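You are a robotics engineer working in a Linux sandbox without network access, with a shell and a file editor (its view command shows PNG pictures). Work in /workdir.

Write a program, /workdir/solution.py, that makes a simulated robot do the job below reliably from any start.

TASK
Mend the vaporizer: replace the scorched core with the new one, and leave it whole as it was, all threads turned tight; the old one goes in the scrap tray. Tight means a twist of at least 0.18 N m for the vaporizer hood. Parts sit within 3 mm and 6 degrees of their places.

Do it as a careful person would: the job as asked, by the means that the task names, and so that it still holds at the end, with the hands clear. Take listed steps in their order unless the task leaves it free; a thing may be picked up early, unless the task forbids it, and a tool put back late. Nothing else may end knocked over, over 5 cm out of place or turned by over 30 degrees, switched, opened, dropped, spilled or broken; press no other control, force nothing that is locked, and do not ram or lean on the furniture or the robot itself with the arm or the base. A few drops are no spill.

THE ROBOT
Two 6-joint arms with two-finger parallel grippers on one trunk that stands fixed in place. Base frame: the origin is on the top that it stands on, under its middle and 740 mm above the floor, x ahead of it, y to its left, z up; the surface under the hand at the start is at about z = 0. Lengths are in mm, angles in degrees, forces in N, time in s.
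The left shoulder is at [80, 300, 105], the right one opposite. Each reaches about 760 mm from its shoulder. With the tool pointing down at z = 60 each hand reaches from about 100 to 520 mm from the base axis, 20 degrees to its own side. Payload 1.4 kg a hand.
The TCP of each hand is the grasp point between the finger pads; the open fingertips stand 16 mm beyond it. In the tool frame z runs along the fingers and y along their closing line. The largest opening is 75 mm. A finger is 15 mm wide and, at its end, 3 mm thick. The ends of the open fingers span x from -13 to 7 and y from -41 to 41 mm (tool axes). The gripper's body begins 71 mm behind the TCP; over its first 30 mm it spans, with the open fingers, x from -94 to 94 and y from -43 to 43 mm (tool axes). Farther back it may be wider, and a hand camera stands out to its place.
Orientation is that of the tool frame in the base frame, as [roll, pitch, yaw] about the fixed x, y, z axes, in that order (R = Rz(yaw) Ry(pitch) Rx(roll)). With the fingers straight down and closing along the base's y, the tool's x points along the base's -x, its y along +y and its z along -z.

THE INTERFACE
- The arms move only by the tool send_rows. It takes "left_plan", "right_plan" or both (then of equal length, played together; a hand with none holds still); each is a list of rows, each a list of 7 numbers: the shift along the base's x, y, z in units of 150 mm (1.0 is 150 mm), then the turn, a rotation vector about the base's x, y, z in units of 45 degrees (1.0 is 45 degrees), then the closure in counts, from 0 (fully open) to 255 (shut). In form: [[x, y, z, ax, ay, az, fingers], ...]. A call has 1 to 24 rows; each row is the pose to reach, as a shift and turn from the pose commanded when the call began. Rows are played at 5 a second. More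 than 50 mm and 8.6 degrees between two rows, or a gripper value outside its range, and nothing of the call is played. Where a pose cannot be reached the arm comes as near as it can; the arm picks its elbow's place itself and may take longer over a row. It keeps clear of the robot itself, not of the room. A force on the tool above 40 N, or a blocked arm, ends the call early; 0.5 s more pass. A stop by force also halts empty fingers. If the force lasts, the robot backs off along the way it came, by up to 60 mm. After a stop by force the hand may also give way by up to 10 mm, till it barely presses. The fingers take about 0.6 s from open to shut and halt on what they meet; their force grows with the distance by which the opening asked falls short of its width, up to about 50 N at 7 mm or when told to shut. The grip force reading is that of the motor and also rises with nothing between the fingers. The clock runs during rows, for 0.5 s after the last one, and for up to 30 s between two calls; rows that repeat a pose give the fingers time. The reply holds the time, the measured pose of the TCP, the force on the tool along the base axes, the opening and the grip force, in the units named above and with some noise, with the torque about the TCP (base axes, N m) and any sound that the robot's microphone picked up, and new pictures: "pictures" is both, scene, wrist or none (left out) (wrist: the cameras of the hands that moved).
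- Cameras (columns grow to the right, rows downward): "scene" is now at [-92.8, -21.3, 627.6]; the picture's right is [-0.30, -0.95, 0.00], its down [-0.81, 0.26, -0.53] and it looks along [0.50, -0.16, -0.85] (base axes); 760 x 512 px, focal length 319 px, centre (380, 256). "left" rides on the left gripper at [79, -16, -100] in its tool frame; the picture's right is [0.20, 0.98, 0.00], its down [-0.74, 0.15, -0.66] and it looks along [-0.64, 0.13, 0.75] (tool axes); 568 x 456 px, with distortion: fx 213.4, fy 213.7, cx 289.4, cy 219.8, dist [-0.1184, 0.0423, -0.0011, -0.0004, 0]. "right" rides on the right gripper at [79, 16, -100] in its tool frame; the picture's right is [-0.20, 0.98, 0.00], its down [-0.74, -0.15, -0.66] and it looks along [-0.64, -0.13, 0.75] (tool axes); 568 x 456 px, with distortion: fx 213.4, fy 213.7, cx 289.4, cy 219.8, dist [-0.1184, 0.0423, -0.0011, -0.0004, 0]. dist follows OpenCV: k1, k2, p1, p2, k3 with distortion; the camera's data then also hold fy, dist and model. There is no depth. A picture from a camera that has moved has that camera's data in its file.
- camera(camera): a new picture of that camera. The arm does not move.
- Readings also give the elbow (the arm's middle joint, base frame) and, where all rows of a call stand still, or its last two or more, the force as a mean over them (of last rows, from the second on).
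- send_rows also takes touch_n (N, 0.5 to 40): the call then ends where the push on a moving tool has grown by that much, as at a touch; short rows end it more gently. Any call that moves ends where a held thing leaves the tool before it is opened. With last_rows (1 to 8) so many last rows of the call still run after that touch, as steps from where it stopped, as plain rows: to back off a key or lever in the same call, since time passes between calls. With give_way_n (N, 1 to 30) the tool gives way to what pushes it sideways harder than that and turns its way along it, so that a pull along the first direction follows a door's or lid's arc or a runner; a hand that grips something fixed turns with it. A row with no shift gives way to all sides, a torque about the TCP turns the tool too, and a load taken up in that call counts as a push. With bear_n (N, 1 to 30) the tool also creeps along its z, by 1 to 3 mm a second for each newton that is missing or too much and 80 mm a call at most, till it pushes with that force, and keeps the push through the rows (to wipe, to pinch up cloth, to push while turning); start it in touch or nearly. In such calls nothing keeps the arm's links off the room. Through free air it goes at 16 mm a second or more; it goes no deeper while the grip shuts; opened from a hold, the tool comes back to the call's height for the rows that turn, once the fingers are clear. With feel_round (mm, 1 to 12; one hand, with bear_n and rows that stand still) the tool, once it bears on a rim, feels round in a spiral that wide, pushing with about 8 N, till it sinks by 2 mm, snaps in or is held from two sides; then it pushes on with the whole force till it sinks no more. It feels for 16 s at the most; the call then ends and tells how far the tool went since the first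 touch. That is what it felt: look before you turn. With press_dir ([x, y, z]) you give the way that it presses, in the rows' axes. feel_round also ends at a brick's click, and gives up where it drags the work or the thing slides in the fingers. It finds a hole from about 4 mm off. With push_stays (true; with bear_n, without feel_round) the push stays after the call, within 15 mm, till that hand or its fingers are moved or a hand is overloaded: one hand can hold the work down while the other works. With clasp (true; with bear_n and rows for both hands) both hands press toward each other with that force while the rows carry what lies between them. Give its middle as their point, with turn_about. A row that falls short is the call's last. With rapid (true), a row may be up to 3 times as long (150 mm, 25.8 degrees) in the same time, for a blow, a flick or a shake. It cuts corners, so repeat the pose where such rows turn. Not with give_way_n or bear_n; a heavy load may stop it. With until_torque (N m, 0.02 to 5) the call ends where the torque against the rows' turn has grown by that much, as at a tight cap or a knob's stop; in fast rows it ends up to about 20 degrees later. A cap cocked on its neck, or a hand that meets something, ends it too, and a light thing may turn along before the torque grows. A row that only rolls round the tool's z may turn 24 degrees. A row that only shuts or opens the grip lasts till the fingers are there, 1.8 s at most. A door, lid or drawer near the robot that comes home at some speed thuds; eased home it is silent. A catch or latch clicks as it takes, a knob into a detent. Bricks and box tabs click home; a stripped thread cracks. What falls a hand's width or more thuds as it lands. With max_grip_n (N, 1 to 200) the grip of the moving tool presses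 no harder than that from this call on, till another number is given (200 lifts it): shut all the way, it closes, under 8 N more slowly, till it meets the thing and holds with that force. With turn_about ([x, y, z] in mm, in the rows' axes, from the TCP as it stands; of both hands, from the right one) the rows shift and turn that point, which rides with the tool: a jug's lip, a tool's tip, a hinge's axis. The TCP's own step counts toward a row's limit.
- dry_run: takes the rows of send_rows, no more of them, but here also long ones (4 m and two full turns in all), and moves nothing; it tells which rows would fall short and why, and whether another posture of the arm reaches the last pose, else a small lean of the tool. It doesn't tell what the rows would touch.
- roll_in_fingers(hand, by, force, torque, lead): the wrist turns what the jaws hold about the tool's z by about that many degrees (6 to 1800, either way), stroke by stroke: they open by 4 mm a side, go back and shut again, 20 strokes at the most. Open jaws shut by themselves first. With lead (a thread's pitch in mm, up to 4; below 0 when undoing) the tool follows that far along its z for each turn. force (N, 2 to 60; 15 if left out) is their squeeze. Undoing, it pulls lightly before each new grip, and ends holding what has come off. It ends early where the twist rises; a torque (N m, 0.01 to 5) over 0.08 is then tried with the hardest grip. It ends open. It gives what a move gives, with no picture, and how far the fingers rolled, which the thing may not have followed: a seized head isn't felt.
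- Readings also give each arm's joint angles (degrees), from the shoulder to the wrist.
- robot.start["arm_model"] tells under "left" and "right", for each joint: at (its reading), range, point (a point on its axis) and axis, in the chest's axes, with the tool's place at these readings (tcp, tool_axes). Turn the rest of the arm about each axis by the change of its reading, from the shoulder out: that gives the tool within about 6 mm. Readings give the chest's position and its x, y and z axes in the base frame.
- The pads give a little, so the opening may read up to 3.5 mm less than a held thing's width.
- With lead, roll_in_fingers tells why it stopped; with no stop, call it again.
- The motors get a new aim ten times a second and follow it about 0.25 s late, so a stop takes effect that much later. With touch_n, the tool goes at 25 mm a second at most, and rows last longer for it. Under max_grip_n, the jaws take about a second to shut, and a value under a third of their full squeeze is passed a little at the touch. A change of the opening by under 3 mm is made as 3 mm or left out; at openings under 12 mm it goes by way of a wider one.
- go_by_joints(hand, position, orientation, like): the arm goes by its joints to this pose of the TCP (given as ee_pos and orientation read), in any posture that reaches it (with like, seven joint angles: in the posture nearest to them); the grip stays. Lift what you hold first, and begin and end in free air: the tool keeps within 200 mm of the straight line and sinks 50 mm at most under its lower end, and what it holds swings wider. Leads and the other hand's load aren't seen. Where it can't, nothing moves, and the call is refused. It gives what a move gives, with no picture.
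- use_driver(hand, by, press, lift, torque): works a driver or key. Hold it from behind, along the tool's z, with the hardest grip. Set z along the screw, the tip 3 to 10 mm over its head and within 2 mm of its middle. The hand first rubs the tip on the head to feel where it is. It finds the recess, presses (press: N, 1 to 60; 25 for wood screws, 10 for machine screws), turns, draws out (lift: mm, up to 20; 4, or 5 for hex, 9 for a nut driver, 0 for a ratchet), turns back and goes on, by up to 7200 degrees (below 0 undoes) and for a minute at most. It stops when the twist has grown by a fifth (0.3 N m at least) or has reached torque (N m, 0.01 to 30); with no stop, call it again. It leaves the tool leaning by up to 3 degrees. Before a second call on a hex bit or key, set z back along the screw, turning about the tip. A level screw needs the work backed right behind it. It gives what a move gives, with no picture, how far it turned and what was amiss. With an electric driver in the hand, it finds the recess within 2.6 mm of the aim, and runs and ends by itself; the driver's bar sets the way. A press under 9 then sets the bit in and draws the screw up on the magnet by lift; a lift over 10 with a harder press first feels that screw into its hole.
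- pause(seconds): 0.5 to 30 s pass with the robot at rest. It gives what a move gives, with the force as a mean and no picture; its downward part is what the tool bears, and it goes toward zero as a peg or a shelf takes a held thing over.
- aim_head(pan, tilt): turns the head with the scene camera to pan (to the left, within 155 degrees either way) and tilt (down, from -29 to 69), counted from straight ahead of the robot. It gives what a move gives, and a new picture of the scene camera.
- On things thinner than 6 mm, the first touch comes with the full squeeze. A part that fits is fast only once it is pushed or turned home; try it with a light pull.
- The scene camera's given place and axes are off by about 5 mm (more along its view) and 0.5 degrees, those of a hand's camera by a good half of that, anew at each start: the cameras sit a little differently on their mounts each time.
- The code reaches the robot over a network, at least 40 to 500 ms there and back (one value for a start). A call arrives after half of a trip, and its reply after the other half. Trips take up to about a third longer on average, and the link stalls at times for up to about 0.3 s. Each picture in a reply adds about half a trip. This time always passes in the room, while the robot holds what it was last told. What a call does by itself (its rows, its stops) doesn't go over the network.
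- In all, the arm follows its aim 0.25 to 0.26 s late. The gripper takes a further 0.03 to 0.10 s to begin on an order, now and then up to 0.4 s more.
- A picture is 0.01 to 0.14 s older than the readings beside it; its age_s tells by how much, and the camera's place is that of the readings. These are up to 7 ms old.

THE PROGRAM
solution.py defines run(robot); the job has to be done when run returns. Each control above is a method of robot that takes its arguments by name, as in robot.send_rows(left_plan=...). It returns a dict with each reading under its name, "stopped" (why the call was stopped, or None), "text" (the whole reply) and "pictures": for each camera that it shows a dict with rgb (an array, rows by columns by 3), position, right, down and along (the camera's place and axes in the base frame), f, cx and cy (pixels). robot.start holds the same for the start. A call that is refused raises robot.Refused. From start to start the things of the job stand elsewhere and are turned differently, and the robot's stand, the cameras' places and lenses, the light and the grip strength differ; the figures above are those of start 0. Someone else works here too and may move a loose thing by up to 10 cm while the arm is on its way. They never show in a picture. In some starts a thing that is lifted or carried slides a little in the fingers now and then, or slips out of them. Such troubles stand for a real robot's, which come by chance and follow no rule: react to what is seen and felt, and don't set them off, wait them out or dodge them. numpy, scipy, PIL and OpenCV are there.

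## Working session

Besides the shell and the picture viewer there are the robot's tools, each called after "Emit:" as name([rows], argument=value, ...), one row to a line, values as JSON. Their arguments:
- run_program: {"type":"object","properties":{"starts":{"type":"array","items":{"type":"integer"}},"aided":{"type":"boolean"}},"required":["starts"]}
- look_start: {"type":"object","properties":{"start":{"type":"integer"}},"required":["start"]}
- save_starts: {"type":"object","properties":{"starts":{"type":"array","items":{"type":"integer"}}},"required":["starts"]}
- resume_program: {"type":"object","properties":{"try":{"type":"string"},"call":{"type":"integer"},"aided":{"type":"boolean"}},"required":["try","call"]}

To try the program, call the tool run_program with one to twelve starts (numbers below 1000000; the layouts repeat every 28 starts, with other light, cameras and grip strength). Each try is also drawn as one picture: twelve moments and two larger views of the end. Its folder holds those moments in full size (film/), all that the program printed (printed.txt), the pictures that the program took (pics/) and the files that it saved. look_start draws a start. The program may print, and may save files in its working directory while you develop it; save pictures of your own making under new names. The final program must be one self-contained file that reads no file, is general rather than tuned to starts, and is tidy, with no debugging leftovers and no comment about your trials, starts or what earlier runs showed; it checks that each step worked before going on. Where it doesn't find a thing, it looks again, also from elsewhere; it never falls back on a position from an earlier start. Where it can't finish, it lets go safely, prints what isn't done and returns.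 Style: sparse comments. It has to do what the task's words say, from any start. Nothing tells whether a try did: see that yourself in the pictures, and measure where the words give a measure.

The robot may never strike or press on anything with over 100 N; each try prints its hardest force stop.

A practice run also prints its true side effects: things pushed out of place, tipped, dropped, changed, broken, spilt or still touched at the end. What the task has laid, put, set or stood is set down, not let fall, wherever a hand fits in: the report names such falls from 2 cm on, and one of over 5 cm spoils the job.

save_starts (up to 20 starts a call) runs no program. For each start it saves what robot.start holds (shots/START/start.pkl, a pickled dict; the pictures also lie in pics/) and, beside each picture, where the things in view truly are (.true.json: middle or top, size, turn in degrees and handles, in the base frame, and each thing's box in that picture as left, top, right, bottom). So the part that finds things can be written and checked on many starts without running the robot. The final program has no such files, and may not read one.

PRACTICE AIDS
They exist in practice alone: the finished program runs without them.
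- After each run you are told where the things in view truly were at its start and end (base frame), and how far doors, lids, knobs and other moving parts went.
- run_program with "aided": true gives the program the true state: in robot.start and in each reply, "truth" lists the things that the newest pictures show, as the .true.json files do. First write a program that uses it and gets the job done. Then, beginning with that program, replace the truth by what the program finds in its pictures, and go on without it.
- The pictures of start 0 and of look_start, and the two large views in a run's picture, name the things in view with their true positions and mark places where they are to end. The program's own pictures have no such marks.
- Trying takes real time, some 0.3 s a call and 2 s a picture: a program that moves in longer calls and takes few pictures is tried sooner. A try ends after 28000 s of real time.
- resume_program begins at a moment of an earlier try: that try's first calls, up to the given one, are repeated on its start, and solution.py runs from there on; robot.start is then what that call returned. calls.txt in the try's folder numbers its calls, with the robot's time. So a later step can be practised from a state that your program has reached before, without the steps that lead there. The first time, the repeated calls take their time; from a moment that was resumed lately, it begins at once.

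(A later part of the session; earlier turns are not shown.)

```bash
cd /workdir/dev; sed -n 331,560p job.py; cat devhead.py devtail.py x12.py show.sh ed.py offl.py crop.py util.py
```

```text
        part.doubt = 3.
        if norm(part.centre[:2] - bench.base.centre[:2]) < 20:
            bench.shift(part, raised(bench.base.pose, min(part.seat, part.pose[2, 3] + 1)))
            part.carrier = bench.base
        elif tilt_of(part.pose) < 20:
            bench.shift(part, pose(part.pose[:3, 3]))
        top = max(t.span(t.pose)[1] for t in bench.group(part))
        self.arm.move(raised(self.arm.pose, np.clip(top + 30 - self.arm.pose[2, 3], 18, 50)), step=8, picture=True)

    def targets(self, part, goal):
        bench, tilt = self.bench, tilt_of(part.pose)
        if goal == 'seat':
            return [(0, pose([*bench.base.pose[:2, 3], part.entry + 3 if part is bench.ring else part.seat]))]
        if goal == 'tray':
            middle = bench.tray.pose[:3, 3] + 4 * UP
            toward = unit(np.r_[self.arm.chain.foot, 4] - middle)
            return [(d / 20 + t / 60, part.resting(middle + d * toward, 0, t))
                    for d in (0, 16) for t in (0, 90, 180) if abs(t - tilt) < 100]
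        plate = [apply(bench.base.pose, [x, y, PLATE]) for x in (37, -37) for y in (33, -33)]
        table = self.free_spot(part, [self.arm])
        if part is bench.ring:
            return [(0, part.resting(spot)) for spot in plate] + [(12, part.resting(table))]
        askew = [] if tilt < 30 else [(3, 7), (30, 96)] if part is bench.mouth else [(2, 8), (5, 15), (30, 92)]
        return [(price, part.resting(table, 0, t)) for price, t in [(0, 0)] + askew]

    def put(self, part, goal, target):
        if goal == 'seat':
            self.insert(part, heading_of(target))
        else:
            self.travel(self.tool_for(raised(target, 14 if part is self.bench.ring else 30)), picture=True)
            self.check_hold()
            if goal == 'tray':
                tray, before = self.bench.tray, self.bench.tray.centre
                if not self.bench.find(tray, self.observe()) or norm(tray.centre - before) > 30:
                    raise Mishap('the tray is not where it was')
                target = moved(target, tray.centre - before)
            self.set_down(part, target)

    def transfer(self, part, goal):
        """Takes the part and puts it at the goal; one that does not stand upright is stood on the table first."""
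        bench, place = self.bench, self.bench.place_of(part)
        if goal == 'seat' and (tilt_of(part.pose) > 12 or part is bench.ring and place != 'aside'):
            goal = 'aside'
        holds = [part.hold]
        if part is bench.ring and place != 'seat':
            holds = BY_WALL if goal == 'seat' else DEEP
        plan = self.plan(part, holds, self.targets(part, goal))
        if plan is None:
            raise Trouble(f'the {part.name} cannot be taken from where it is')
        self.hold, pitch, start, end = plan
        self.reach_for(part, pitch, start)
        if part is bench.hood and place == 'seat':
            self.unscrew(pitch)
        else:
            self.grip(part)
        self.lift(part)
        self.put(part, goal, end)
        if part is bench.hood and goal == 'seat':
            self.screw_on(pitch)
        self.let_go(part)

    def bring(self, part, goal):
        """Gets a part into its seat, onto the table or into the tray, and sees that it is there."""
        bench = self.bench
        for _ in range(10):
            TAG[0] = part.name.split()[-1] + '>' + goal  #DEV
            try:
                for thing in [bench.base] + [bench.tray] * (goal == 'tray'):
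                    if thing.lost:
                        self.search(thing)
                self.look_at(part)
                if bench.place_of(part) == goal:
                    return
                self.transfer(part, goal)
            except Mishap as mishap:
                print('MISHAP', mishap)  #DEV
                self.recover()
        raise Trouble(f'the {part.name} could not be brought to the {goal}')

    def recover(self):
        """After a mishap: sets down what is still in the fingers, opens them and backs off."""
        arm, part = self.arm, self.held
        with suppress(Mishap):
            arm.relax()
            if part and self.gripping():
                self.back_off(self.lift_for(part, arm.pose @ self.in_hand))
                self.carry_along()
                spot = self.free_spot(part, [arm])
                target = moved(part.pose, [*(spot - part.centre)[:2], -part.span(part.pose)[0], 0, 0,
                                           arm.chain.bearing(spot) - heading_of(arm.pose)])
                self.travel(raised(target, 30) @ inv(self.in_hand))
                self.set_down(part, target @ pose(r=turned(heading_of(inv(self.in_hand)))))
                return self.let_go(part)
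        self.carry_along()
        self.held = None
        if part:
            part.lost = True
        with suppress(Mishap):
            if self.hold and arm.width < self.hold.opening - 3:
                arm.set_width(self.hold.opening)
            self.back_off(30)

    def gripping(self):
        return abs(self.arm.width - self.hold.width + 1) < 4 and self.arm.force > 4.5

    def back_off(self, by):
        arm = self.arm
        path = [self.above(arm.pose, arm.pose[2, 3] + d) for d in np.linspace(0, by, int(by / 10) + 2)[1:]]
        arm.drive([q for q in path if q is not None], picture=True)


class Job(Handler):
    def survey(self):
        """Finds the things, picks the arm and learns how it is bent by looking at the vaporizer from three sides."""
        bench, base = self.bench, self.bench.base
        if not bench.find(base, self.scene_picture(self.robot.start)):
            self.search(base)
        self.arm = arm = min(self.arms, key=lambda a: norm(a.chain.foot - base.centre[:2]))
        for other in self.arms:
            bench.map_table(other.picture())
        mounted, sides = arm.find_mount(), [(-35, 30, 225), (35, 30, 225), (0, 35, 240)]
        for _ in range(7):
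            if base.lost:
                self.search(base)
            turn, back, z = sides[-1]
            heading = arm.chain.bearing(base.centre) + turn
            with suppress(Mishap):
                self.travel(hand_pose(base.pose[:3, 3] + turned(heading) @ [-back, 0, z], heading, 25), picture=True)
                mounted = mounted or arm.find_mount()
                pic = self.observe([bench.hood])
                sides.pop()
                for thing in (bench.tray, bench.new):
                    if thing.lost:
                        bench.find(thing, pic)
            if not sides:
                return
        raise Trouble('the vaporizer cannot be made out')

    def on_hood(self, pitch, turn, rise=0.):
        hood, base = self.bench.hood, self.bench.base
        return hand_pose([*base.pose[:2, 3], hood.pose[2, 3] + hood.hold.height + rise], self.arm.chain.bearing(base.centre) + turn, pitch)

    def sweep(self, pitch):
        """How far the hand can swing round the hood, each way from where it is."""
        ends = []
        for step in (-5, 5):
            turn = self.turn_now()
            while abs(turn + step) < 66 or abs(turn + step) < abs(turn):
                path = [self.arm.joints_for(self.on_hood(pitch, turn + step, z - self.bench.hood.pose[2, 3]), margin=4) for z in (60, 86)]
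                if any(q is None for q in path) or self.clearance(path, 75, [self.bench.base, self.bench.hood])[1].max() > 1.2:
                    break
                turn += step
            ends.append(turn)
        print('   sweep', ends)  #DEV
        if ends[1] - ends[0] < 25:
            raise Trouble('there is no room to turn the hood')
        return ends

    def turn_now(self):
        return wrap(heading_of(self.arm.pose) - self.arm.chain.bearing(self.bench.base.centre))

    def swing(self, pitch, to, rise=0., press=0., **options):
        start = self.turn_now()
        shares = np.linspace(0, 1, int(abs(to - start) / 13) + 2)[1:]
        return self.arm.move(*[self.on_hood(pitch, start + s * (to - start), s * rise - press) for s in shares], **options)

    def regrip(self, pitch, turn, squeeze=None):
        """Opens, swings back, measures the hood's height and grips it again."""
        hood, base = self.bench.hood, self.bench.base
        if self.held:
            self.release()
        self.bench.shift(hood, raised(base.pose, hood.pose[2, 3]))
        self.swing(pitch, turn, picture=True)
        if not self.bench.refine(hood, self.observe(), [.5, .5, 1.2, .3, .3, 0]):
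            raise Mishap('the hood is not on its thread')
        self.grip(hood, squeeze)

    def unscrew(self, pitch):
        """Turns the hood till a light pull lifts it, and ends holding it."""
        arm, hood, home = self.arm, self.bench.hood, self.turn_now()
        first, last = self.sweep(pitch)
        for _ in range(int(2400 / (last - first))):
            loose = hood.pose[2, 3] > hood.seat - 1.5
            end = max(home, first + 25) if loose else last
            self.regrip(pitch, first, 45 if hood.pose[2, 3] < HOME + 1 else None)
            self.swing(pitch, end, min(PITCH * (end - first) / 360, max(hood.seat - hood.pose[2, 3], 0)))
            if loose:
                level = arm.pose
                arm.move(raised(level, 12), step=3, picture=True)
                self.check_hold()
                if hood.pose[2, 3] > hood.seat + 3:
                    return
                arm.move(level, step=3)
        raise Trouble('the hood does not come off')

    def screw_on(self, pitch):
        """Turns the hood down to the end of its thread, and ends holding it."""
        arm, hood, strained = self.arm, self.bench.hood, 0
        last, first = self.sweep(pitch)
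        for _ in range(int(2200 / (first - last))):
            sink = min(PITCH * (self.turn_now() - last) / 360, max(hood.pose[2, 3] - HOME, 0))
            if not self.swing(pitch, last, -sink, 2, turn=4 if hood.pose[2, 3] < HOME + 2.5 else 7, until_torque=.15):
                self.carry_along()
                for turn in np.arange(self.turn_now() - 3, last, -2):
                    self.swing(pitch, turn, rest=2)
                    strained += 2 * (arm.twist > TIGHT)
                    if arm.twist > FIRM or strained > 45:
                        return
            self.regrip(pitch, first, 200 if hood.pose[2, 3] < HOME + 3.5 else None)
        raise Trouble('the hood does not tighten')

    def mend(self):
        bench = self.bench
        self.survey()
        for thing in (bench.tray, bench.new):
            if thing.lost:
                self.search(thing)
        self.scene(np.r_[self.arm.chain.foot + [280, 0], 0])
        for part in (bench.hood, bench.chamber, bench.ring):
            self.bring(part, 'aside')
        self.bring(bench.old, 'tray')
        for part in (bench.new, bench.ring, bench.chamber, bench.hood):
            self.bring(part, 'seat')
        print('DONE')  #DEV


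def run(robot):
    job = Job(robot)
    JOB.append(job)  #DEV
    job.mend()
def tr(a,*names):
    for t in a.reply.get("truth",[]):
        if any(n in t["name"] for n in names) and "centre" in t: print("      T",t["name"],t["centre"],t["yaw"],t["tilt"],t["foot_top_z"])
import pickle, contextlib, traceback, time, zlib
import numpy as np
np.set_printoptions(precision=2, suppress=True, linewidth=220)
LOG=[];TAG=[''];JOB=[];TRUTH={};FITS=[]
def thing(r,n):
    for t in r.get('truth',[]):
        if t['name']==n: return t
def _truth(r):
    if r.get('pictures'):
        for t in r.get('truth',[]):
            o=TRUTH.get(t['name'])
            if o and 'centre' in t and t['name'] in('desk vaporizer','scrap tray','leaflet') and np.abs(np.subtract(o['centre'],t['centre'])).max()>4: print('MOVED',t['name'],o['centre'],t['centre'],o['yaw'],t['yaw'])
            TRUTH[t['name']]=t
def note(a):
    r=a.reply;_truth(r);j=JOB[0] if JOB else None
    LOG.append(dict(h=a.side, r=r, cmd=a.cmd, pose=a.pose, mount=a.mount, tag=TAG[0], held=j and j.held and j.held.name, things=j and {t.name:t.pose for t in j.bench.things},snap=j and snap(j)))
    extra=[l for l in r['text'].split('\n') if not l.startswith(('left_','right_','time','chest','head','left joints','right joints'))]
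    print(len(LOG),TAG[0],a.pose[:3,3].round(1),'lag',gap(a.cmd,a.read)[[0,1,2,5]].round(1),'F',r[a.side+'_ft_force'],'Mz',a.twist,'w',a.width,r[a.side+'_finger_force'],*extra)
def note_scene(r):
    _truth(r);LOG.append(dict(h='scene',r=r,tag=TAG[0],snap=snap(JOB[0])));print(len(LOG),'scene')
def seen(th,at,found,pic,*more):
    t=thing(LOG[-1]['r'],{'vaporizer':'desk vaporizer'}.get(th.name,th.name)) if LOG else None;c=apply(at,UP*th.height/2)
    print('   fit',th.name,round(found,2),*more,c.round(1),'tilt',tilt_of(at).round(1),'moved',(c-th.centre).round(1) if th.pose is not None else '',*(('ERR',(c-t['centre']).round(1),'ttilt',t['tilt']) if t else ()))
    FITS.append(dict(name=th.name,call=len(LOG),at=at,found=found,truth=t,cam=pic.pose,hand=JOB[0].arm.pose,more=more,things={x.name:None if x.lost else x.pose for x in JOB[0].bench.things}))
def snap(j):
    return zlib.compress(pickle.dumps(([{k:v for k,v in a.__dict__.items() if k not in('robot','chain','shape','reply')} for a in j.arms],j.arms.index(j.arm),j.held and j.held.name,(j.in_hand,j.hold and tuple(j.hold)),{t.name:(t.pose,t.carrier and t.carrier.name,t.doubt,t.lost) for t in j.bench.things},j.bench.bare,j.bench.room.astype(np.int16))))
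def restore(robot,run,call):
    start,L=pickle.load(open(f'/workdir/runs/{run}/log.pkl','rb'));l=L[call-1]
    class R: pass
    r=R();r.start=start;j=Job(r);j.robot=robot;JOB.append(j);by={t.name:t for t in j.bench.things};by[None]=None
    for x in [dict(r=start)]+L[:call]: _truth(x['r'])
    if l.get('snap'):
        arms,k,held,j.in_hand,things,j.bench.bare,room=pickle.loads(zlib.decompress(l['snap']));j.bench.room=room*1.
        if isinstance(j.in_hand,tuple): j.in_hand,j.hold=j.in_hand[0],j.in_hand[1] and Hold(*j.in_hand[1])
        for a,d in zip(j.arms,arms): a.__dict__.update(d)
        j.arm,j.held=j.arms[k],by[held]
        for n,(p,c,d,*lost) in things.items(): by[n].pose,by[n].carrier,by[n].doubt,by[n].lost=p,by[c],d,bool(lost and lost[0])
    for a in j.arms: a.robot=robot;a.reply=l['r']
    return j,l
_run = run
def run(robot):
    _truth(robot.start)
    with open('out.txt','w') as f, contextlib.redirect_stdout(f):
        try: _run(robot)
        except Exception: traceback.print_exc(file=f)
    pickle.dump((robot.start,LOG),open('log.pkl','wb'));pickle.dump(FITS,open('fits.pkl','wb'))
    L=open('out.txt').readlines()
    print('cpu',round(time.process_time()),*[l.strip()[:100]+' |' for l in L if l.startswith(('MISHAP','MOVED','RETRY','WIGGLE'))][:6],L[-1][-160:])
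def run(robot):
    j=Job(robot);JOB.append(j);b=j.bench;j.survey();a=j.arm
    rng=np.random.default_rng(int(abs(j.head.sum()*1000)))
    for th in (b.tray,b.new):
        if th.lost: j.search(th)
    j.scene(np.r_[a.chain.foot+[280,0],0])
    for p in (b.hood,b.chamber): j.bring(p,'aside')
    lift=j.lift;j.axis_under=lambda p:(.7*b.old.centre+.3*b.base.centre)[:2]
    def lift2(part):
        if not j.hold.stop: return lift(part)
        j.lift_step=rng.choice([10,16,45]);pre=(j.hold.height,j.lift_step,a.force,a.pose[2,3].round(1),tilt_of(part.pose).round())
        try: lift(part)
        finally:
            t=thing(a.reply,'seal ring');print('>> PULL',*pre,'->',a.width,a.force,t and (round(a.pose[2,3]-t['centre'][2],1),t['tilt']))
    j.lift=lift2
    try:
        for k in range(3):
            j.bring(b.ring,'aside')
            if k<2: j.bring(b.ring,'seat')
    except Trouble as t: print('>> TROUBLE',t)
    def shots(part):
        TAG[0]='data '+part.name;robot.pause(seconds=3);LOG.append(dict(LOG[-1],tag='pause'))
        j.scene(part.centre);T=[thing(LOG[-1]['r'],t.name) for t in b.group(part)]
        j.travel(j.lookout(np.clip(a.chain.bearing(part.centre),-70,70)),picture=True);T=[thing(a.reply,t.name) or x for t,x in zip(b.group(part),T)]
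        j.scene(part.centre);T=[thing(LOG[-1]['r'],t.name) or x for t,x in zip(b.group(part),T)]
        for th,t in zip(b.group(part),T):
            print('>> FELL',th.name,part.centre.round(),t and (t['centre'],t['tilt']))
            if t and 150<norm(t['centre'][:2]-a.chain.foot)<520 and t['centre'][2]>0:
                with suppress(Mishap):
                    j.travel(j.clear_of_things(hand_pose([*t['centre'][:2],max(50,t['foot_top_z'][1]+22)],a.chain.bearing(np.array(t['centre'])),20)),picture=True);j.observe()
    for part in (b.old,b.new,b.chamber,b.hood):
        TAG[0]='drop'
        try:
            j.look_at(part);j.hold,pitch,s,e=j.plan(part,[part.hold],j.targets(part,'seat'));j.reach_for(part,pitch,s);j.grip(part);j.lift(part)
            w=rng.choice([.1,.3,.6,1]);xy=w*j.free_spot(part,[a])[:2]+(1-w)*b.base.centre[:2]
            j.travel(j.tool_for(pose([*xy,(110 if w<.7 else 60)],e[:3,:3])),picture=True);j.check_hold();j.held=None;part.lost=True
            a.set_width(74);TAG[0]='data '+part.name;j.back_off(30);shots(part)
        except (Trouble,TypeError) as t: print('>> TROUBLE',t);j.recover()
    print('END')
#!/bin/bash
# show.sh RUN [from] [n]
grep -v 'sight\|travel\|^  File\|^    [a-z~^ ]' /workdir/runs/$1/out.txt | sed 's/F \[[^]]*\] //; s/np.float64//g; s/  */ /g' | cut -c1-130 | awk -v a=${2:-1} '$1+0>=a && $1~/^[0-9]+$/{on=1} on' | head -${3:-60}
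import re
def sub(path, old, new, count=1):
    path='/workdir/dev/'+path;s=open(path).read()
    assert old in s, (path, old)
    open(path,'w').write(s.replace(old,new,count))
def method(path, name, new):
    path='/workdir/dev/'+path;s=open(path).read()
    m=re.search(r'^    def %s\(.*?(?=^    def |^    @|^\S|\Z)'%name, s, re.S|re.M)
    assert m, name
    body=m.group(0);tail=body[len(body.rstrip('\n')):]
    open(path,'w').write(s[:m.start()]+(new.strip('\n')+tail if new else '')+s[m.end():])
# offline helpers
from util import *
import bench,job
from job import *
exec(open('/workdir/dev/devhead.py').read().split('def restore')[0].split('def note(a)')[0])
exec('def restore'+open('/workdir/dev/devhead.py').read().split('def restore')[1].replace("pickle.load(open(f'/workdir/runs/{run}/log.pkl','rb'))","cached(run)"))
import functools
cached=functools.lru_cache(1)(load)
LAST={}
def _seen(th,at,found,pic,*more): LAST.update(at=at,merit=found,more=more)
bench.seen=_seen
TN={'vaporizer':'desk vaporizer'}
def at_call(run,call):
    j,l=restore(None,run,call);JOB.clear();pic=None
    if l['h']=='scene': pic=j.scene_picture(l['r'])
    elif l['h'] in l['r']['pictures']: pic=[a for a in j.arms if a.side==l['h']][0].picture()
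    return j,l,pic
# crop.py half k RUN:call,call ...
from util import *
half,k=int(sys.argv[1]),float(sys.argv[2]);ims=[];lab=[]
for a in sys.argv[3:]:
    run,calls=a.split(':');s,L=load(run)
    for i in map(int,calls.split(',')):
        r=L[i-1]['r']
        for h,d in r['pictures'].items():
            p=Picture(d);ims.append(overlay(p,[],k=k,box=(apply(readT(r,h),[0,0,25]),half) if half and h!='scene' else None));lab.append(f'{run}:{i}')
montage(ims,max(1,1500//max(i.shape[1] for i in ims)),labels=lab)
import os;os.environ["OMP_NUM_THREADS"]="1";os.environ["OPENBLAS_NUM_THREADS"]="1"
import sys,pickle,glob,json,cv2,numpy as np
sys.path.insert(0,'/workdir/dev')
from kin import *
np.set_printoptions(precision=2,suppress=True,linewidth=200)
def load(name): return pickle.load(open(glob.glob(f'/workdir/runs/{name}/log.pkl')[0],'rb'))
def montage(ims,cols,path='/workdir/tmp/a.png',labels=None,scale=1):
    h=max(i.shape[0] for i in ims);w=max(i.shape[1] for i in ims);rows=-(-len(ims)//cols)
    o=np.zeros((rows*h,cols*w,3),np.uint8)
    for k,i in enumerate(ims):
        i=np.ascontiguousarray(i).copy()
        if i.ndim==2:i=np.dstack([i]*3)
        if labels: cv2.putText(i,str(labels[k]),(3,14),0,.5,(255,255,0),1,cv2.LINE_AA)
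        o[k//cols*h:k//cols*h+i.shape[0],k%cols*w:k%cols*w+i.shape[1]]=i
    if scale!=1:o=cv2.resize(o,None,fx=scale,fy=scale,interpolation=cv2.INTER_AREA if scale<1 else cv2.INTER_CUBIC)
    cv2.imwrite(path,o[...,::-1])
def thing(r,n):
    for t in r['truth']:
        if t['name']==n: return t
def readT(r,h): return pose(r[h+'_ee_pos'], Rot.from_euler('xyz', r[h+'_orientation'], degrees=True).as_matrix())
def overlay(pic,bodies,others=[],k=2,box=None,gamma=1):
    im=cv2.resize((255*(pic.rgb.clip(0,255)/255)**gamma).astype(np.uint8),None,fx=k,fy=k,interpolation=cv2.INTER_CUBIC)
    if bodies:
      pts,uv,n,st=pic.contour(bodies,others)
      for u in (uv+.5)*k-.5: cv2.circle(im,(int(u[0]*16),int(u[1]*16)),10,(255,0,255),-1,cv2.LINE_AA,4)
    if box is not None:
        c,h=box; c=pic.project(np.array(c,float)) if len(c)==3 else c
        im=cv2.getRectSubPix(im,(int(2*h*k),int(2*h*k)),(float(c[0]*k),float(c[1]*k)))
    return im[::-1,::-1] if pic.dist.any() else im
from shapes import *
HS={h:HandShape(h) for h in('left','right')}
def mount_of(r,h):
    p=Picture(r['pictures'][h]);p.pose=inv(readT(r,h))@p.pose;p.ground='room'
    m,f,_=p.fit(HS[h].bodies(pose(),r[h+'_width']),[],p.pose[:3,3],[2.5,2.5,2.5,.4,.4,.4])
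    return inv(m)@p.pose
cv2.setNumThreads(0)
```

```bash
cd /workdir/dev; cat kin.py shapes.py vis.py
```

```text
import numpy as np
from numpy.linalg import inv, norm
from scipy.spatial.transform import Rotation as Rot

Q_REF = np.array([0., 0, 90, 90, 90, 0])
Q_LO = np.array([-148., -88, 2, -88, 2, -118])
Q_HI = np.array([173., 118, 175, 88, 178, 118])
UP = np.array([0., 0, 1])


def rot(v):
    """Matrix of a rotation vector in degrees."""
    v = np.radians(np.asarray(v, float))
    a = np.sqrt(v @ v)
    if a < 1e-12:
        return np.eye(3)
    x, y, z = v / a
    k = np.array([[0, -z, y], [z, 0, -x], [-y, x, 0]])
    return np.eye(3) + np.sin(a) * k + (1 - np.cos(a)) * k @ k


def rotvec(m):
    return Rot.from_matrix(m[:3, :3]).as_rotvec(degrees=True)


def pose(p=(0, 0, 0), r=None):
    t = np.eye(4)
    t[:3, 3] = p
    if r is not None:
        t[:3, :3] = r
    return t


def apply(t, pts):
    return np.asarray(pts, float) @ t[:3, :3].T + t[:3, 3]


def gap(a, b):
    """Shift and turn that lead from pose a to pose b."""
    return np.r_[b[:3, 3] - a[:3, 3], rotvec(b[:3, :3] @ a[:3, :3].T)]


def moved(t, d):
    d = np.r_[d, np.zeros(6 - len(d))]
    return pose(t[:3, 3] + d[:3], rot(d[3:]) @ t[:3, :3])


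def between(a, b, step, turn):
    d = gap(a, b)
    n = int(max(norm(d[:3]) / step, norm(d[3:]) / turn)) + 1
    return [moved(a, d * i / n) for i in range(1, n + 1)]


def raised(t, by):
    return moved(t, by * UP)


def azimuth(v):
    return np.degrees(np.arctan2(v[1], v[0]))


def wrap(angle):
    return (angle + 180) % 360 - 180


def tilt_of(t):
    return np.degrees(np.arccos(np.clip(t[2, 2], -1, 1)))


def heading_of(t):
    return wrap(azimuth(t[:3, 1]) - 90)


def turned(heading, tilt=0):
    return rot([0, 0, heading]) @ rot([0, tilt, 0])


def hand_pose(p, heading, lean):
    """The tool with its fingertips round p, leaning from straight down toward the heading."""
    return pose(p, turned(heading, 180 - lean)) @ pose([1, 0, -9])


class Chain:
    def __init__(self, side):
        s = 1 if side == 'left' else -1
        y = 300. * s
        self.points = np.array([[60, y, 64.1], [80, y, 105], [80, y, 369], [325, y, 429], [364.5, y, 355], [325, y, 319.7]])
        self.axes = np.array([[0, 0, -s], [0, 1, 0], [0, 1, 0], [0, 1, 0], [s, 0, 0], [0, 0, s]], float)
        self.tool = pose([281, y, 188.74], np.diag([-1., 1, -1]))
        self.foot = self.points[0, :2]

    def frames(self, q):
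        t, out = np.eye(4), []
        for p, a, d in zip(self.points, self.axes, q - Q_REF):
            r = rot(a * d)
            t = t @ pose(p - r @ p, r)
            out.append(t)
        return out

    def fk(self, q):
        return self.frames(q)[-1] @ self.tool

    def jacobian(self, q):
        fr = self.frames(q)
        t = fr[-1] @ self.tool
        a = np.array([f[:3, :3] @ x for f, x in zip(fr, self.axes)])
        p = np.array([apply(f, x) for f, x in zip(fr, self.points)])
        return t, np.vstack([np.radians(np.cross(a, t[:3, 3] - p)).T, a.T])

    def bearing(self, p):
        return azimuth(p[:2] - self.foot)

    def ik(self, t, q=None):
        if q is None:
            q = np.array([self.bearing(t[:3, 3]) * self.axes[0, 2], 15, 90, 55, 90, 0.])
        for _ in range(40):
            now, j = self.jacobian(q)
            e = gap(now, t)
            if np.abs(e).max() < 0.005:
                return q
            d = np.linalg.solve(j.T @ j + 1e-4 * np.eye(6), j.T @ e)
            q = q + d * min(1, 20 / np.abs(d).max())
        return None
from vis import *  #DEV


def box(xs, ys, zs, stuff):
    return Convex([[x, y, z] for x in xs for y in ys for z in zs], stuff)


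class HandShape:
    """The gripper as its own camera sees it, in the tool frame."""

    def __init__(self, side):
        self.near = near = 1 if side == 'right' else -1
        blade = np.array([[6.3, 0, 14.3], [6.3, 2.7, 14.3], [-7, 0, 13.4], [-7, 2, 13.4], [-71.4, 3.4, -60],
                          [7, 0, -60], [7, 16.7, -60], [-50, 6, -60]])
        self.parts = [(Lathe((28.5, -200, 'hand'), (28.5, -85)), -44, 0),
                      (box((-85, -20), (-70, 70), (-55, -90), 'blind'), 0, 0),
                      (box((-30, 7), (-25 * near, 38 * near), (-62, -85), 'blind'), 0, -near),
                      (box((-60, 7), (0, 30 * near), (-67, -75), 'blind'), 0, near)]
        for s, y, z in ((near, 25.3, -55.1), (-near, 23.1, -49.4)):
            back = np.array([[6.3, 1, 3.9], [-8, 1, 3.9], [6.4, y, z], [6.4, y, -65.8], [6.4, 3, -65.8],
                             [-45, y, -68], [-45, 3, -68]])
            self.parts += [(Convex(v * [1, s, 1], 'hand'), 0, s) for v in (blade, back)]

    def bodies(self, tool, width):
        return [(shape, tool @ pose([x, s * width / 2, 0])) for shape, x, s in self.parts]

    def balls(self, width):
        """Spheres (x, y, z, radius) that roughly fill the hand."""
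        finger = np.array([[3, 1.5, 12, 4], [-5, 1.5, 12, 4], [2, 3, 0, 5], [-14, 2, 0, 5], [0, 5, -15, 7], [-26, 3, -15, 6],
                           [-3, 9, -32, 10], [-38, 4, -32, 8], [-6, 12, -54, 14], [-32, 8, -54, 14], [-60, 4, -54, 9],
                           [-20, 10, -75, 16], [-55, 8, -75, 15]], float)
        finger[:, 1] += width / 2
        body = [[x, y, -80, 20] for x in (-14, -44, -72) for y in (-25, 0, 25)]
        body += [[-44, 0, -115, 32], [-44, 0, -160, 40], [10, 5 * self.near, -125, 14], [45, 10 * self.near, -120, 14],
                 [85, 17 * self.near, -107, 29]]
        return np.vstack([finger, finger * [1, -1, 1, 1], body])


def lathe(stuff, *profile):
    return Lathe(*[(*p, stuff)[:3] for p in profile])


def core(stuff):
    return lathe(stuff, (0, 0), (10.7, 0), (12, 1.8), (12, 12), (18.5, 12), (18.5, 23), (12, 23), (12, 39.2), (10.7, 41), (0, 41))


PLATE = 58.2
BASE = [Slab(70, 65, 1.8, 56.3, 9, 'wood'), Slab(62.1, 57.3, 56.3, 58.2, .2, 'plate'),
        lathe('steel', (21.2, 58.2), (21.2, 73.4), (19.7, 76.1), (14.3, 76.1), (12.8, 74.4), (12.8, 60), (0, 60))]
TRAY = [Slab(65, 50, 0, 22, 3, 'tray')]
RING = lathe('red', (13.2, 0), (18.6, 0), (18.6, 10), (13.2, 10), (13.2, 0))
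CHAMBER = lathe('steel', (0, 9), (13, 9), (13, 0), (18.6, 0), (18.6, 26.1, 'black'), (18.6, 31), (18.6, 34), (14, 34), (14, 14), (0, 14))
CAP = lathe('gold', (0, 0), (11, 0), (12.5, 2), (12.5, 6), (18.5, 6), (18.5, 14.6), (17.1, 16.1), (0, 16.1))
HOOD = lathe('teal', (0, 80), (22, 80), (22, 0), (27, 0), (27, 29.7, 'black'), (27.1, 60.9), (27, 80.4), (21.6, 89), (13, 96), (0, 96))
MOUTH = lathe('black', (0, 0), (6.7, 0), (6.7, 12, 'wood'), (13.3, 12, 'wood'), (13.3, 24.6, 'wood'), (8.1, 24.6), (6.4, 54), (0, 54))
from functools import cached_property

import cv2
from scipy import ndimage
from scipy.spatial import ConvexHull
from kin import *  #DEV

# The usual tone of each surface, and how much it varies.
COLOURS = {
    'table': ((5., -.15, -.13), (.35, .09, .09)), 'wood': ((4.3, .35, -.45), (.5, .1, .18)),
    'plate': ((5., .01, -.07), (.6, .09, .09)), 'teal': ((4.15, -1.35, -.08), (.6, .25, .09)),
    'black': ((3.9, -.06, -.04), (.5, .1, .1)), 'ceramic': ((5.33, -.01, -.06), (.35, .09, .09)),
    'steel': ((4.75, -.03, -.07), (.7, .1, .09)), 'red': ((4.54, .73, -.92), (.4, .09, .2)),
    'gold': ((4.47, .19, -1.1), (.6, .09, .3)), 'scorch': ((4.16, .33, -.55), (.6, .09, .16)),
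    'tray': ((4.4, 1.05, -.22), (.4, .2, .12)), 'hand': ((4.2, -.05, -.03), (.4, .09, .09)),
    'blind': ((4.2, -.05, -.03), (.6, .09, .09)), 'room': ((5.1, -.06, -.06), (.3, .3, .3)),
}
STUFF = {name: i for i, name in enumerate(COLOURS)}
BOUNDS = np.array([(.9, .1, .09), (1, .22, .45), (.9, .09, .1), (1.3, .75, .25), (.8, .3, .3), (.7, .08, .1), (1.1, .2, .15), (1, .17, .6),
                   (1, .17, .75), (1.1, .16, .35), (1, .45, .35), (1, .25, .3), (9, 9, 9), (9, 9, 9)])
TONES, VARIES = np.array(list(COLOURS.values())).transpose(1, 0, 2)


def tone(rgb):
    """Log brightness and two log colour ratios."""
    x = np.log(np.asarray(rgb, np.float32) + 20)
    return np.stack([x.mean(-1), x[..., 0] - x[..., 1], x[..., 2] - x[..., 1]], -1)


def likeness(tones, stuff):
    """From 1 to 0, how well tones suit a surface."""
    return 1 / (1 + ((((tones - TONES[stuff]) / BOUNDS[stuff]) ** 2).sum(-1)) ** 3)


def unit(v):
    return v / (norm(v, axis=-1, keepdims=True) + 1e-12)


def box_distance(beyond):
    return norm(beyond.clip(0), axis=1) + beyond.max(1).clip(None, 0)


class Lathe:
    """A solid of revolution: (radius, height, surface up to the next point) round its section."""

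    def __init__(self, *profile):
        self.rz = np.array([p[:2] for p in profile], float)
        self.stuff = np.array([STUFF[p[2]] for p in profile[:-1]])
        self.radius, self.height = self.rz.max(0)

    def distance(self, p):
        return box_distance(np.c_[norm(p[:, :2], axis=1) - self.radius, np.maximum(-p[:, 2], p[:, 2] - self.height)])

    def hit(self, o, d):
        (r0, z0), (r1, z1) = self.rz[:-1].T[:, :, None], self.rz[1:].T[:, :, None]
        dd, od, oo = (d[:, :2] ** 2).sum(1), d[:, :2] @ o[:2], o[:2] @ o[:2]
        with np.errstate(all='ignore'):
            t = (z0 - o[2]) / d[:, 2]
            r = np.sqrt(oo + 2 * od * t + dd * t * t)
            best = np.where((z0 == z1) & ((r - r0) * (r - r1) <= 0) & (t > 0), t, np.inf)
            k = (r1 - r0) / (z1 - z0)
            u, v = r0 + k * (o[2] - z0), k * d[:, 2]
            a, b = dd - v * v, od - u * v
            root = np.sqrt(b * b - a * (oo - u * u))
            for t in ((-b - root) / a, (-b + root) / a):
                z = o[2] + t * d[:, 2]
                best = np.where(((z - z0) * (z - z1) < 0) & (t > 0) & (t < best), t, best)
        face = best.argmin(0)
        return best.min(0), face, self.stuff[face]

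    def outline(self, eye, step):
        pts, tans = [], []
        for r, z in np.unique(self.rz[self.rz[:, 0] > 1], axis=0):
            a = np.linspace(0, 2 * np.pi, max(8, int(2 * np.pi * r / step)), endpoint=False)
            pts.append(np.c_[r * np.cos(a), r * np.sin(a), z + 0 * a])
            tans.append(np.c_[-np.sin(a), np.cos(a), 0 * a])
        far, toward = np.hypot(*eye[:2]) + 1e-6, np.arctan2(eye[1], eye[0])
        for (r0, z0), (r1, z1) in zip(self.rz, self.rz[1:]):
            c = 2 if z0 == z1 else (r0 + (r1 - r0) / (z1 - z0) * (eye[2] - z0)) / far
            if abs(c) < 1:
                n = int(np.hypot(r1 - r0, z1 - z0) / step) + 1
                for a in toward + np.arccos(c) * np.array([1, -1]):
                    p, q = (np.array([r * np.cos(a), r * np.sin(a), z]) for r, z in ((r0, z0), (r1, z1)))
                    pts.append(p + np.outer((np.arange(n) + .5) / n, q - p))
                    tans.append(np.tile(unit(q - p), (n, 1)))
        return np.vstack(pts), np.vstack(tans)


class Convex:
    def __init__(self, corners, stuff):
        self.hull, self.stuff = ConvexHull(corners), STUFF[stuff]
        self.planes = self.hull.equations

    def hit(self, o, d):
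        slope = self.planes[:, :3] @ d.T
        with np.errstate(all='ignore'):
            t = -(self.planes[:, :3] @ o + self.planes[:, 3])[:, None] / slope
        enter, leave = np.where(slope < 0, t, -np.inf).max(0), np.where(slope >= 0, t, np.inf).min(0)
        return np.where((enter < leave) & (enter > 0), enter, np.inf), np.zeros(len(d), int), np.full(len(d), self.stuff)

    def edges(self, eye):
        front = self.planes[:, :3] @ eye + self.planes[:, 3] > 0
        return [self.hull.points[np.delete(self.hull.simplices[i], k)]
                for i, k in zip(*np.nonzero(front[:, None] & ~front[self.hull.neighbors]))]

    def outline(self, eye, step):
        pts, tans = [np.zeros((0, 3))], [np.zeros((0, 3))]
        for p, q in self.edges(eye):
            n = int(norm(q - p) / step / 1.5) + 1
            pts.append(p + np.outer((np.arange(n) + .5) / n, q - p))
            tans.append(np.tile(unit(q - p), (n, 1)))
        return np.vstack(pts), np.vstack(tans)


class Slab(Convex):
    """A box about the z axis whose edges are rounded."""

    def __init__(self, half_x, half_y, low, high, bevel, stuff):
        self.middle, self.bevel, self.stuff = np.array([0, 0, (low + high) / 2]), bevel, STUFF[stuff]
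        self.half = np.array([half_x, half_y, (high - low) / 2]) - bevel
        n = np.mgrid[-2:3, -2:3, -2:3].reshape(3, -1).T
        n = unit(n[(np.abs(n).max(1) == 2) & (np.abs(n).min(1) != 1)].astype(float))
        self.planes = np.c_[n, -(np.abs(n) @ self.half + bevel + n @ self.middle)]

    def distance(self, p):
        return box_distance(np.abs(p - self.middle) - self.half) - self.bevel

    def edges(self, eye):
        out = []
        for k in range(3):
            across = [i for i in range(3) if i != k]
            for sign in np.array([[1, 1], [1, -1], [-1, 1], [-1, -1]]):
                corner = self.middle[across] + sign * self.half[across]
                v = eye[across] - corner
                for way in (1, -1):
                    a = np.arctan2(v[1], v[0]) + way * np.arccos(min(1, self.bevel / np.hypot(*v)))
                    n = np.array([np.cos(a), np.sin(a)])
                    if (n * sign >= 0).all():
                        ends = np.zeros((2, 3))
                        ends[:, across] = corner + self.bevel * n
                        ends[:, k] = self.middle[k] + self.half[k] * np.array([-1, 1])
                        out.append(ends)
        return out


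class Balls:
    """Spheres (x, y, z, radius) that hide what lies behind them."""

    def __init__(self, balls):
        self.balls = balls

    def hit(self, o, d):
        centres = self.balls[:, :3] - o
        along = centres @ d.T
        struck = (along > 0) & ((centres ** 2).sum(1)[:, None] - along ** 2 < self.balls[:, 3:] ** 2)
        return np.where(struck, along, np.inf).min(0), np.zeros(len(d), int), np.full(len(d), STUFF['blind'])


class Picture:
    def __init__(self, data):
        self.rgb = np.asarray(data['rgb'], np.float32)
        self.f = np.array([data['f'], data.get('fy', data['f'])])
        self.c = np.array([data['cx'], data['cy']]) - .5
        self.dist = np.asarray(data.get('dist', np.zeros(5)), float)
        axes = Rot.from_matrix(np.c_[data['right'], data['down'], data['along']]).as_matrix()
        self.pose = pose(data['position'], axes)
        self.size = np.array(self.rgb.shape[1::-1])
        self.ground, self.hand = 'table', []

    @cached_property
    def tones(self):
        """The tone of each pixel, balanced on the green of the table."""
        t = tone(cv2.GaussianBlur(self.rgb, (0, 0), .8))
        green, warm = -(t[..., 1] + t[..., 2]) / 2, (t[..., 1] - t[..., 2]) / 2
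        table = t[(t[..., 0] > 4.1) & (green > .08) & (green < .22) & (np.abs(warm) < .2)]
        return t + np.float32(TONES[STUFF['table']] - np.median(table, 0)) if len(table) > 500 else t

    def shows(self, stuff):
        return np.float32(likeness(self.tones, STUFF[stuff]))

    def bend(self, xy):
        k1, k2, p1, p2, k3 = self.dist
        x, y = xy[..., 0], xy[..., 1]
        r = x * x + y * y
        skew = np.stack([2 * p1 * x * y + p2 * (r + 2 * x * x), p1 * (r + 2 * y * y) + 2 * p2 * x * y], -1)
        return (1 + r * (k1 + r * (k2 + r * k3)))[..., None], skew

    def project(self, pts):
        p = apply(inv(self.pose), pts)
        xy = np.clip(p[..., :2] / np.maximum(p[..., 2:], 1e-3), -20, 20)
        gain, skew = self.bend(xy)
        return (xy * gain + skew) * self.f + self.c

    def rays(self, uv):
        xy = seen = (np.asarray(uv, float) - self.c) / self.f
        for _ in range(10):
            gain, skew = self.bend(xy)
            xy = (seen - skew) / gain
        return unit(np.concatenate([xy, np.ones_like(xy[..., :1])], -1)) @ self.pose[:3, :3].T

    def on_level(self, uv, z):
        d, eye = self.rays(uv), self.pose[:3, 3]
        return eye + d * (z - eye[2]) / np.minimum(d[..., 2:], -1e-3)

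    def inside(self, uv, margin=3):
        return ((uv > margin) & (uv < self.size - 1 - margin)).all(-1)

    def sample(self, uv, image=None):
        uv = np.asarray(uv, np.float32)
        return cv2.remap(self.rgb if image is None else image, uv[..., 0], uv[..., 1], cv2.INTER_CUBIC,
                         borderMode=cv2.BORDER_REPLICATE)

    def cast(self, uv, bodies):
        """Distance, body, face and surface that each pixel should show."""
        d, eye = self.rays(uv), self.pose[:3, 3]
        depth, which = np.full(len(d), 1e5), np.full(len(d), -1)
        face, stuff = np.zeros(len(d), int), np.full(len(d), STUFF[self.ground])
        for i, (shape, t) in enumerate(bodies):
            far, f, s = shape.hit(apply(inv(t), eye), d @ inv(t)[:3, :3].T)
            near = far < depth
            depth[near], which[near], face[near], stuff[near] = far[near], i, f[near], s[near]
        return depth, which, face, stuff

    def contour(self, bodies, others, spacing=2.5):
        """Visible edge points of the bodies: place, pixel, normal and the surfaces on both sides."""
        eye, pts, tans = self.pose[:3, 3], [], []
        for shape, t in bodies:
            p, d = shape.outline(apply(inv(t), eye), spacing * norm(t[:3, 3] - eye) / self.f[0])
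            pts.append(apply(t, p))
            tans.append(d @ t[:3, :3].T)
        pts, tans = np.vstack(pts), np.vstack(tans)
        uv = self.project(pts)
        keep = self.inside(uv)
        pts, tans, uv = pts[keep], tans[keep], uv[keep]
        normal = unit(self.project(pts + .05 * tans) - uv)[:, ::-1] * [1, -1]
        depth, which, face, stuff = (x.reshape(2, -1) for x in
                                     self.cast(np.vstack([uv - 1.2 * normal, uv + 1.2 * normal]), bodies + others))
        keep = (which[0] != which[1]) | (face[0] != face[1])
        keep &= (stuff != STUFF['blind']).all(0) & ((which < len(bodies)) | (stuff != STUFF['hand'])).all(0)
        keep &= (stuff != STUFF['hand']).any(0)
        keep[keep] = self.cast(uv[keep], bodies + others)[0] > norm(pts[keep] - eye, axis=1) - 2.5
        return pts[keep], uv[keep], normal[keep], stuff.T[keep]

    def agreement(self, bodies, others):
        """How far the bodies' pixels have their colours, how far those round them
        have the colours of what lies behind, and how much of the bodies is in view."""
        eye = self.pose[:3, 3]
        corners = np.vstack([self.project(apply(t, s.outline(apply(inv(t), eye), 10)[0])) for s, t in bodies])
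        low, high = corners.min(0).clip(-self.size), np.minimum(corners.max(0), 2 * self.size)
        margin = 3 + (high - low) / 8
        uv = np.dstack(np.meshgrid(*np.linspace(low - margin, high + margin, 40).T))
        tones, uv = self.sample(uv, self.tones).reshape(-1, 3), uv.reshape(-1, 2)
        whole, (_, which, _, stuff) = self.cast(uv, bodies)[1] >= 0, self.cast(uv, bodies + others)
        in_view = self.inside(uv) & (stuff < STUFF['hand'])
        own = in_view & whole & (which < len(bodies))
        rim = ndimage.binary_dilation(whole.reshape(40, 40), iterations=5).ravel() & ~whole
        if not own.any() or not rim.any():
            return 0., 0., 0.
        suits = np.where(in_view, likeness(tones, stuff), .5)
        unlike = 1 - np.max([likeness(tones, s) for s in np.unique(stuff[own])], 0)
        return suits[own].mean(), np.maximum(suits, .6 * unlike)[rim].mean(), own.sum() / whole.sum()

    def edge_profiles(self, uv, normal, stuff, reach):
        """Along each normal, in half pixels: edge strength, and how well the colours beside it suit."""
        s = np.arange(-2 * reach - 4, 2 * reach + 5) / 2
        line = uv[:, None] + s[:, None] * normal[:, None]
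        side = (normal[:, ::-1] * [1, -1])[:, None]
        rgb = (self.sample(line - side) + self.sample(line) + self.sample(line + side)).clip(0, 765) / 3
        step = norm(rgb[:, 6:-2] + rgb[:, 5:-3] - rgb[:, 3:-5] - rgb[:, 2:-6], axis=2) / 3
        t = tone(rgb)
        seen = t[:, 8:] - t[:, :-8]
        want = (TONES[stuff[:, 1]] - TONES[stuff[:, 0]])[:, None]
        scale = np.hypot(VARIES[stuff[:, 0]], VARIES[stuff[:, 1]])[:, None]
        seen, want = seen / scale, want / scale
        power = (want ** 2).sum(2)
        share = ((seen * want).sum(2) / (power + 1e-6)).clip(.6, 1.5)
        miss = ((seen - share[..., None] * want) ** 2).sum(2) / (1 + .03 * power)
        return step, np.exp(-miss / 2), 3 + .03 * rgb[:, 4:-4].mean(2)

    def fit(self, bodies, others, pivot, spread, search=True):
        """Moves the bodies as one until their edges lie on those of the picture.

        spread: how far they may be off, as shifts and turns about the pivot (six numbers, or a 6 x k matrix).
        Gives the motion, the share of the edges that were found and the information about the six numbers.
        """
        basis = np.asarray(spread, float)
        basis = np.diag(basis)[:, basis > 0] if basis.ndim == 1 else basis
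        x, rng = np.zeros(basis.shape[1]), np.random.default_rng(0)
        motion, found, info = np.eye(4), 0., np.zeros((6, 6))
        for wide in ((1., .25, 0, 0) if search else (0, 0)):
            pts, uv, normal, stuff = self.contour([(s, motion @ t) for s, t in bodies], others, 3.5 if wide else 2.5)
            if len(pts) < 12:
                return motion, 0., np.zeros((6, 6))
            shift = np.stack([((self.project(pts + .01 * e) - uv) * normal).sum(1) / .01 for e in np.eye(3)], 1)
            full = np.c_[shift, np.radians(np.cross(pts - apply(motion, pivot), shift))]
            jac = full @ basis
            reach = int(min(60, 4 + 3 * wide * norm(jac, axis=1).max()))
            step, suits, floor = self.edge_profiles(uv, normal, stuff, reach)
            peak = np.zeros_like(step, bool)
            peak[:, 1:-1] = (step[:, 1:-1] >= step[:, :-2]) & (step[:, 1:-1] > step[:, 2:])
            merit = peak * suits * step ** 2 / (step ** 2 + floor ** 2)
            merit *= np.sqrt(step / (cv2.dilate(step, np.ones((1, 13))) + 1e-6))
            dx = best_shift(merit, jac, x, wide, rng) if wide else np.zeros_like(x)
            row, col = np.nonzero(merit > .03)
            a, b, c = step[row, col - 1], step[row, col], step[row, col + 1]
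            at, worth = (col + .5 * (a - c) / (a - 2 * b + c)) / 2 - reach, merit[row, col]
            for width in (1.3, 1., .8, .7, .6, .6):
                off = at - jac[row] @ dx
                w = worth * np.exp(-.5 * (off / width) ** 2)
                total = np.bincount(row, w, len(pts))
                w = w / (total[row] + .15) * EDGE_WEIGHT
                h = (jac[row].T * w) @ jac[row]
                dx = dx + np.linalg.solve(h + np.eye(len(x)), jac[row].T @ (w * off) - x - dx)
            x = x + dx
            motion = moved(pose(pivot), basis @ x) @ pose(-np.asarray(pivot))
            plain = np.where(stuff[:, 0] != stuff[:, 1], 1, .2)
            found, info = (total > .2) @ plain / plain.sum(), (full[row].T * w) @ full[row]
        self.last = pts[row], normal[row], uv[row] + normal[row] * at[:, None], w, stuff[row]  #DEV
        return motion, found, info


EDGE_WEIGHT = .5


def best_shift(merit, jac, x, wide, rng):
    """Random search, from coarse to fine, for the motion that puts most edge points on an edge."""
    rows, middle = np.arange(len(jac))[:, None], merit.shape[1] // 2
    pixels = np.sqrt((jac ** 2).sum(1).mean())
    seeds, radius = np.zeros((1, len(x))), 1.3 * wide
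    while True:
        width = max(.8, .22 * radius * pixels)
        half = int(4 * width) + 1
        padded = np.pad(merit, ((0, 0), (half, half)))
        soft = np.max([padded[:, i:i + merit.shape[1]] * np.exp(-.5 * ((i - half) / 2 / width) ** 2)
                       for i in range(2 * half + 1)], 0)
        soft[:, [0, -1]] = 0
        tries = np.vstack([seeds, seeds[rng.integers(len(seeds), size=250 * len(x))]
                           + radius * rng.standard_normal((250 * len(x), len(x)))])
        cols = np.rint(2 * jac @ tries.T + middle).astype(int).clip(0, merit.shape[1] - 1)
        score = soft[rows, cols].mean(0) - .004 * ((x + tries) ** 2).sum(1)
        seeds = tries[np.argsort(-score)[:20]]
        if radius * pixels < 1.2:
            return seeds[0]
        radius *= .55
```

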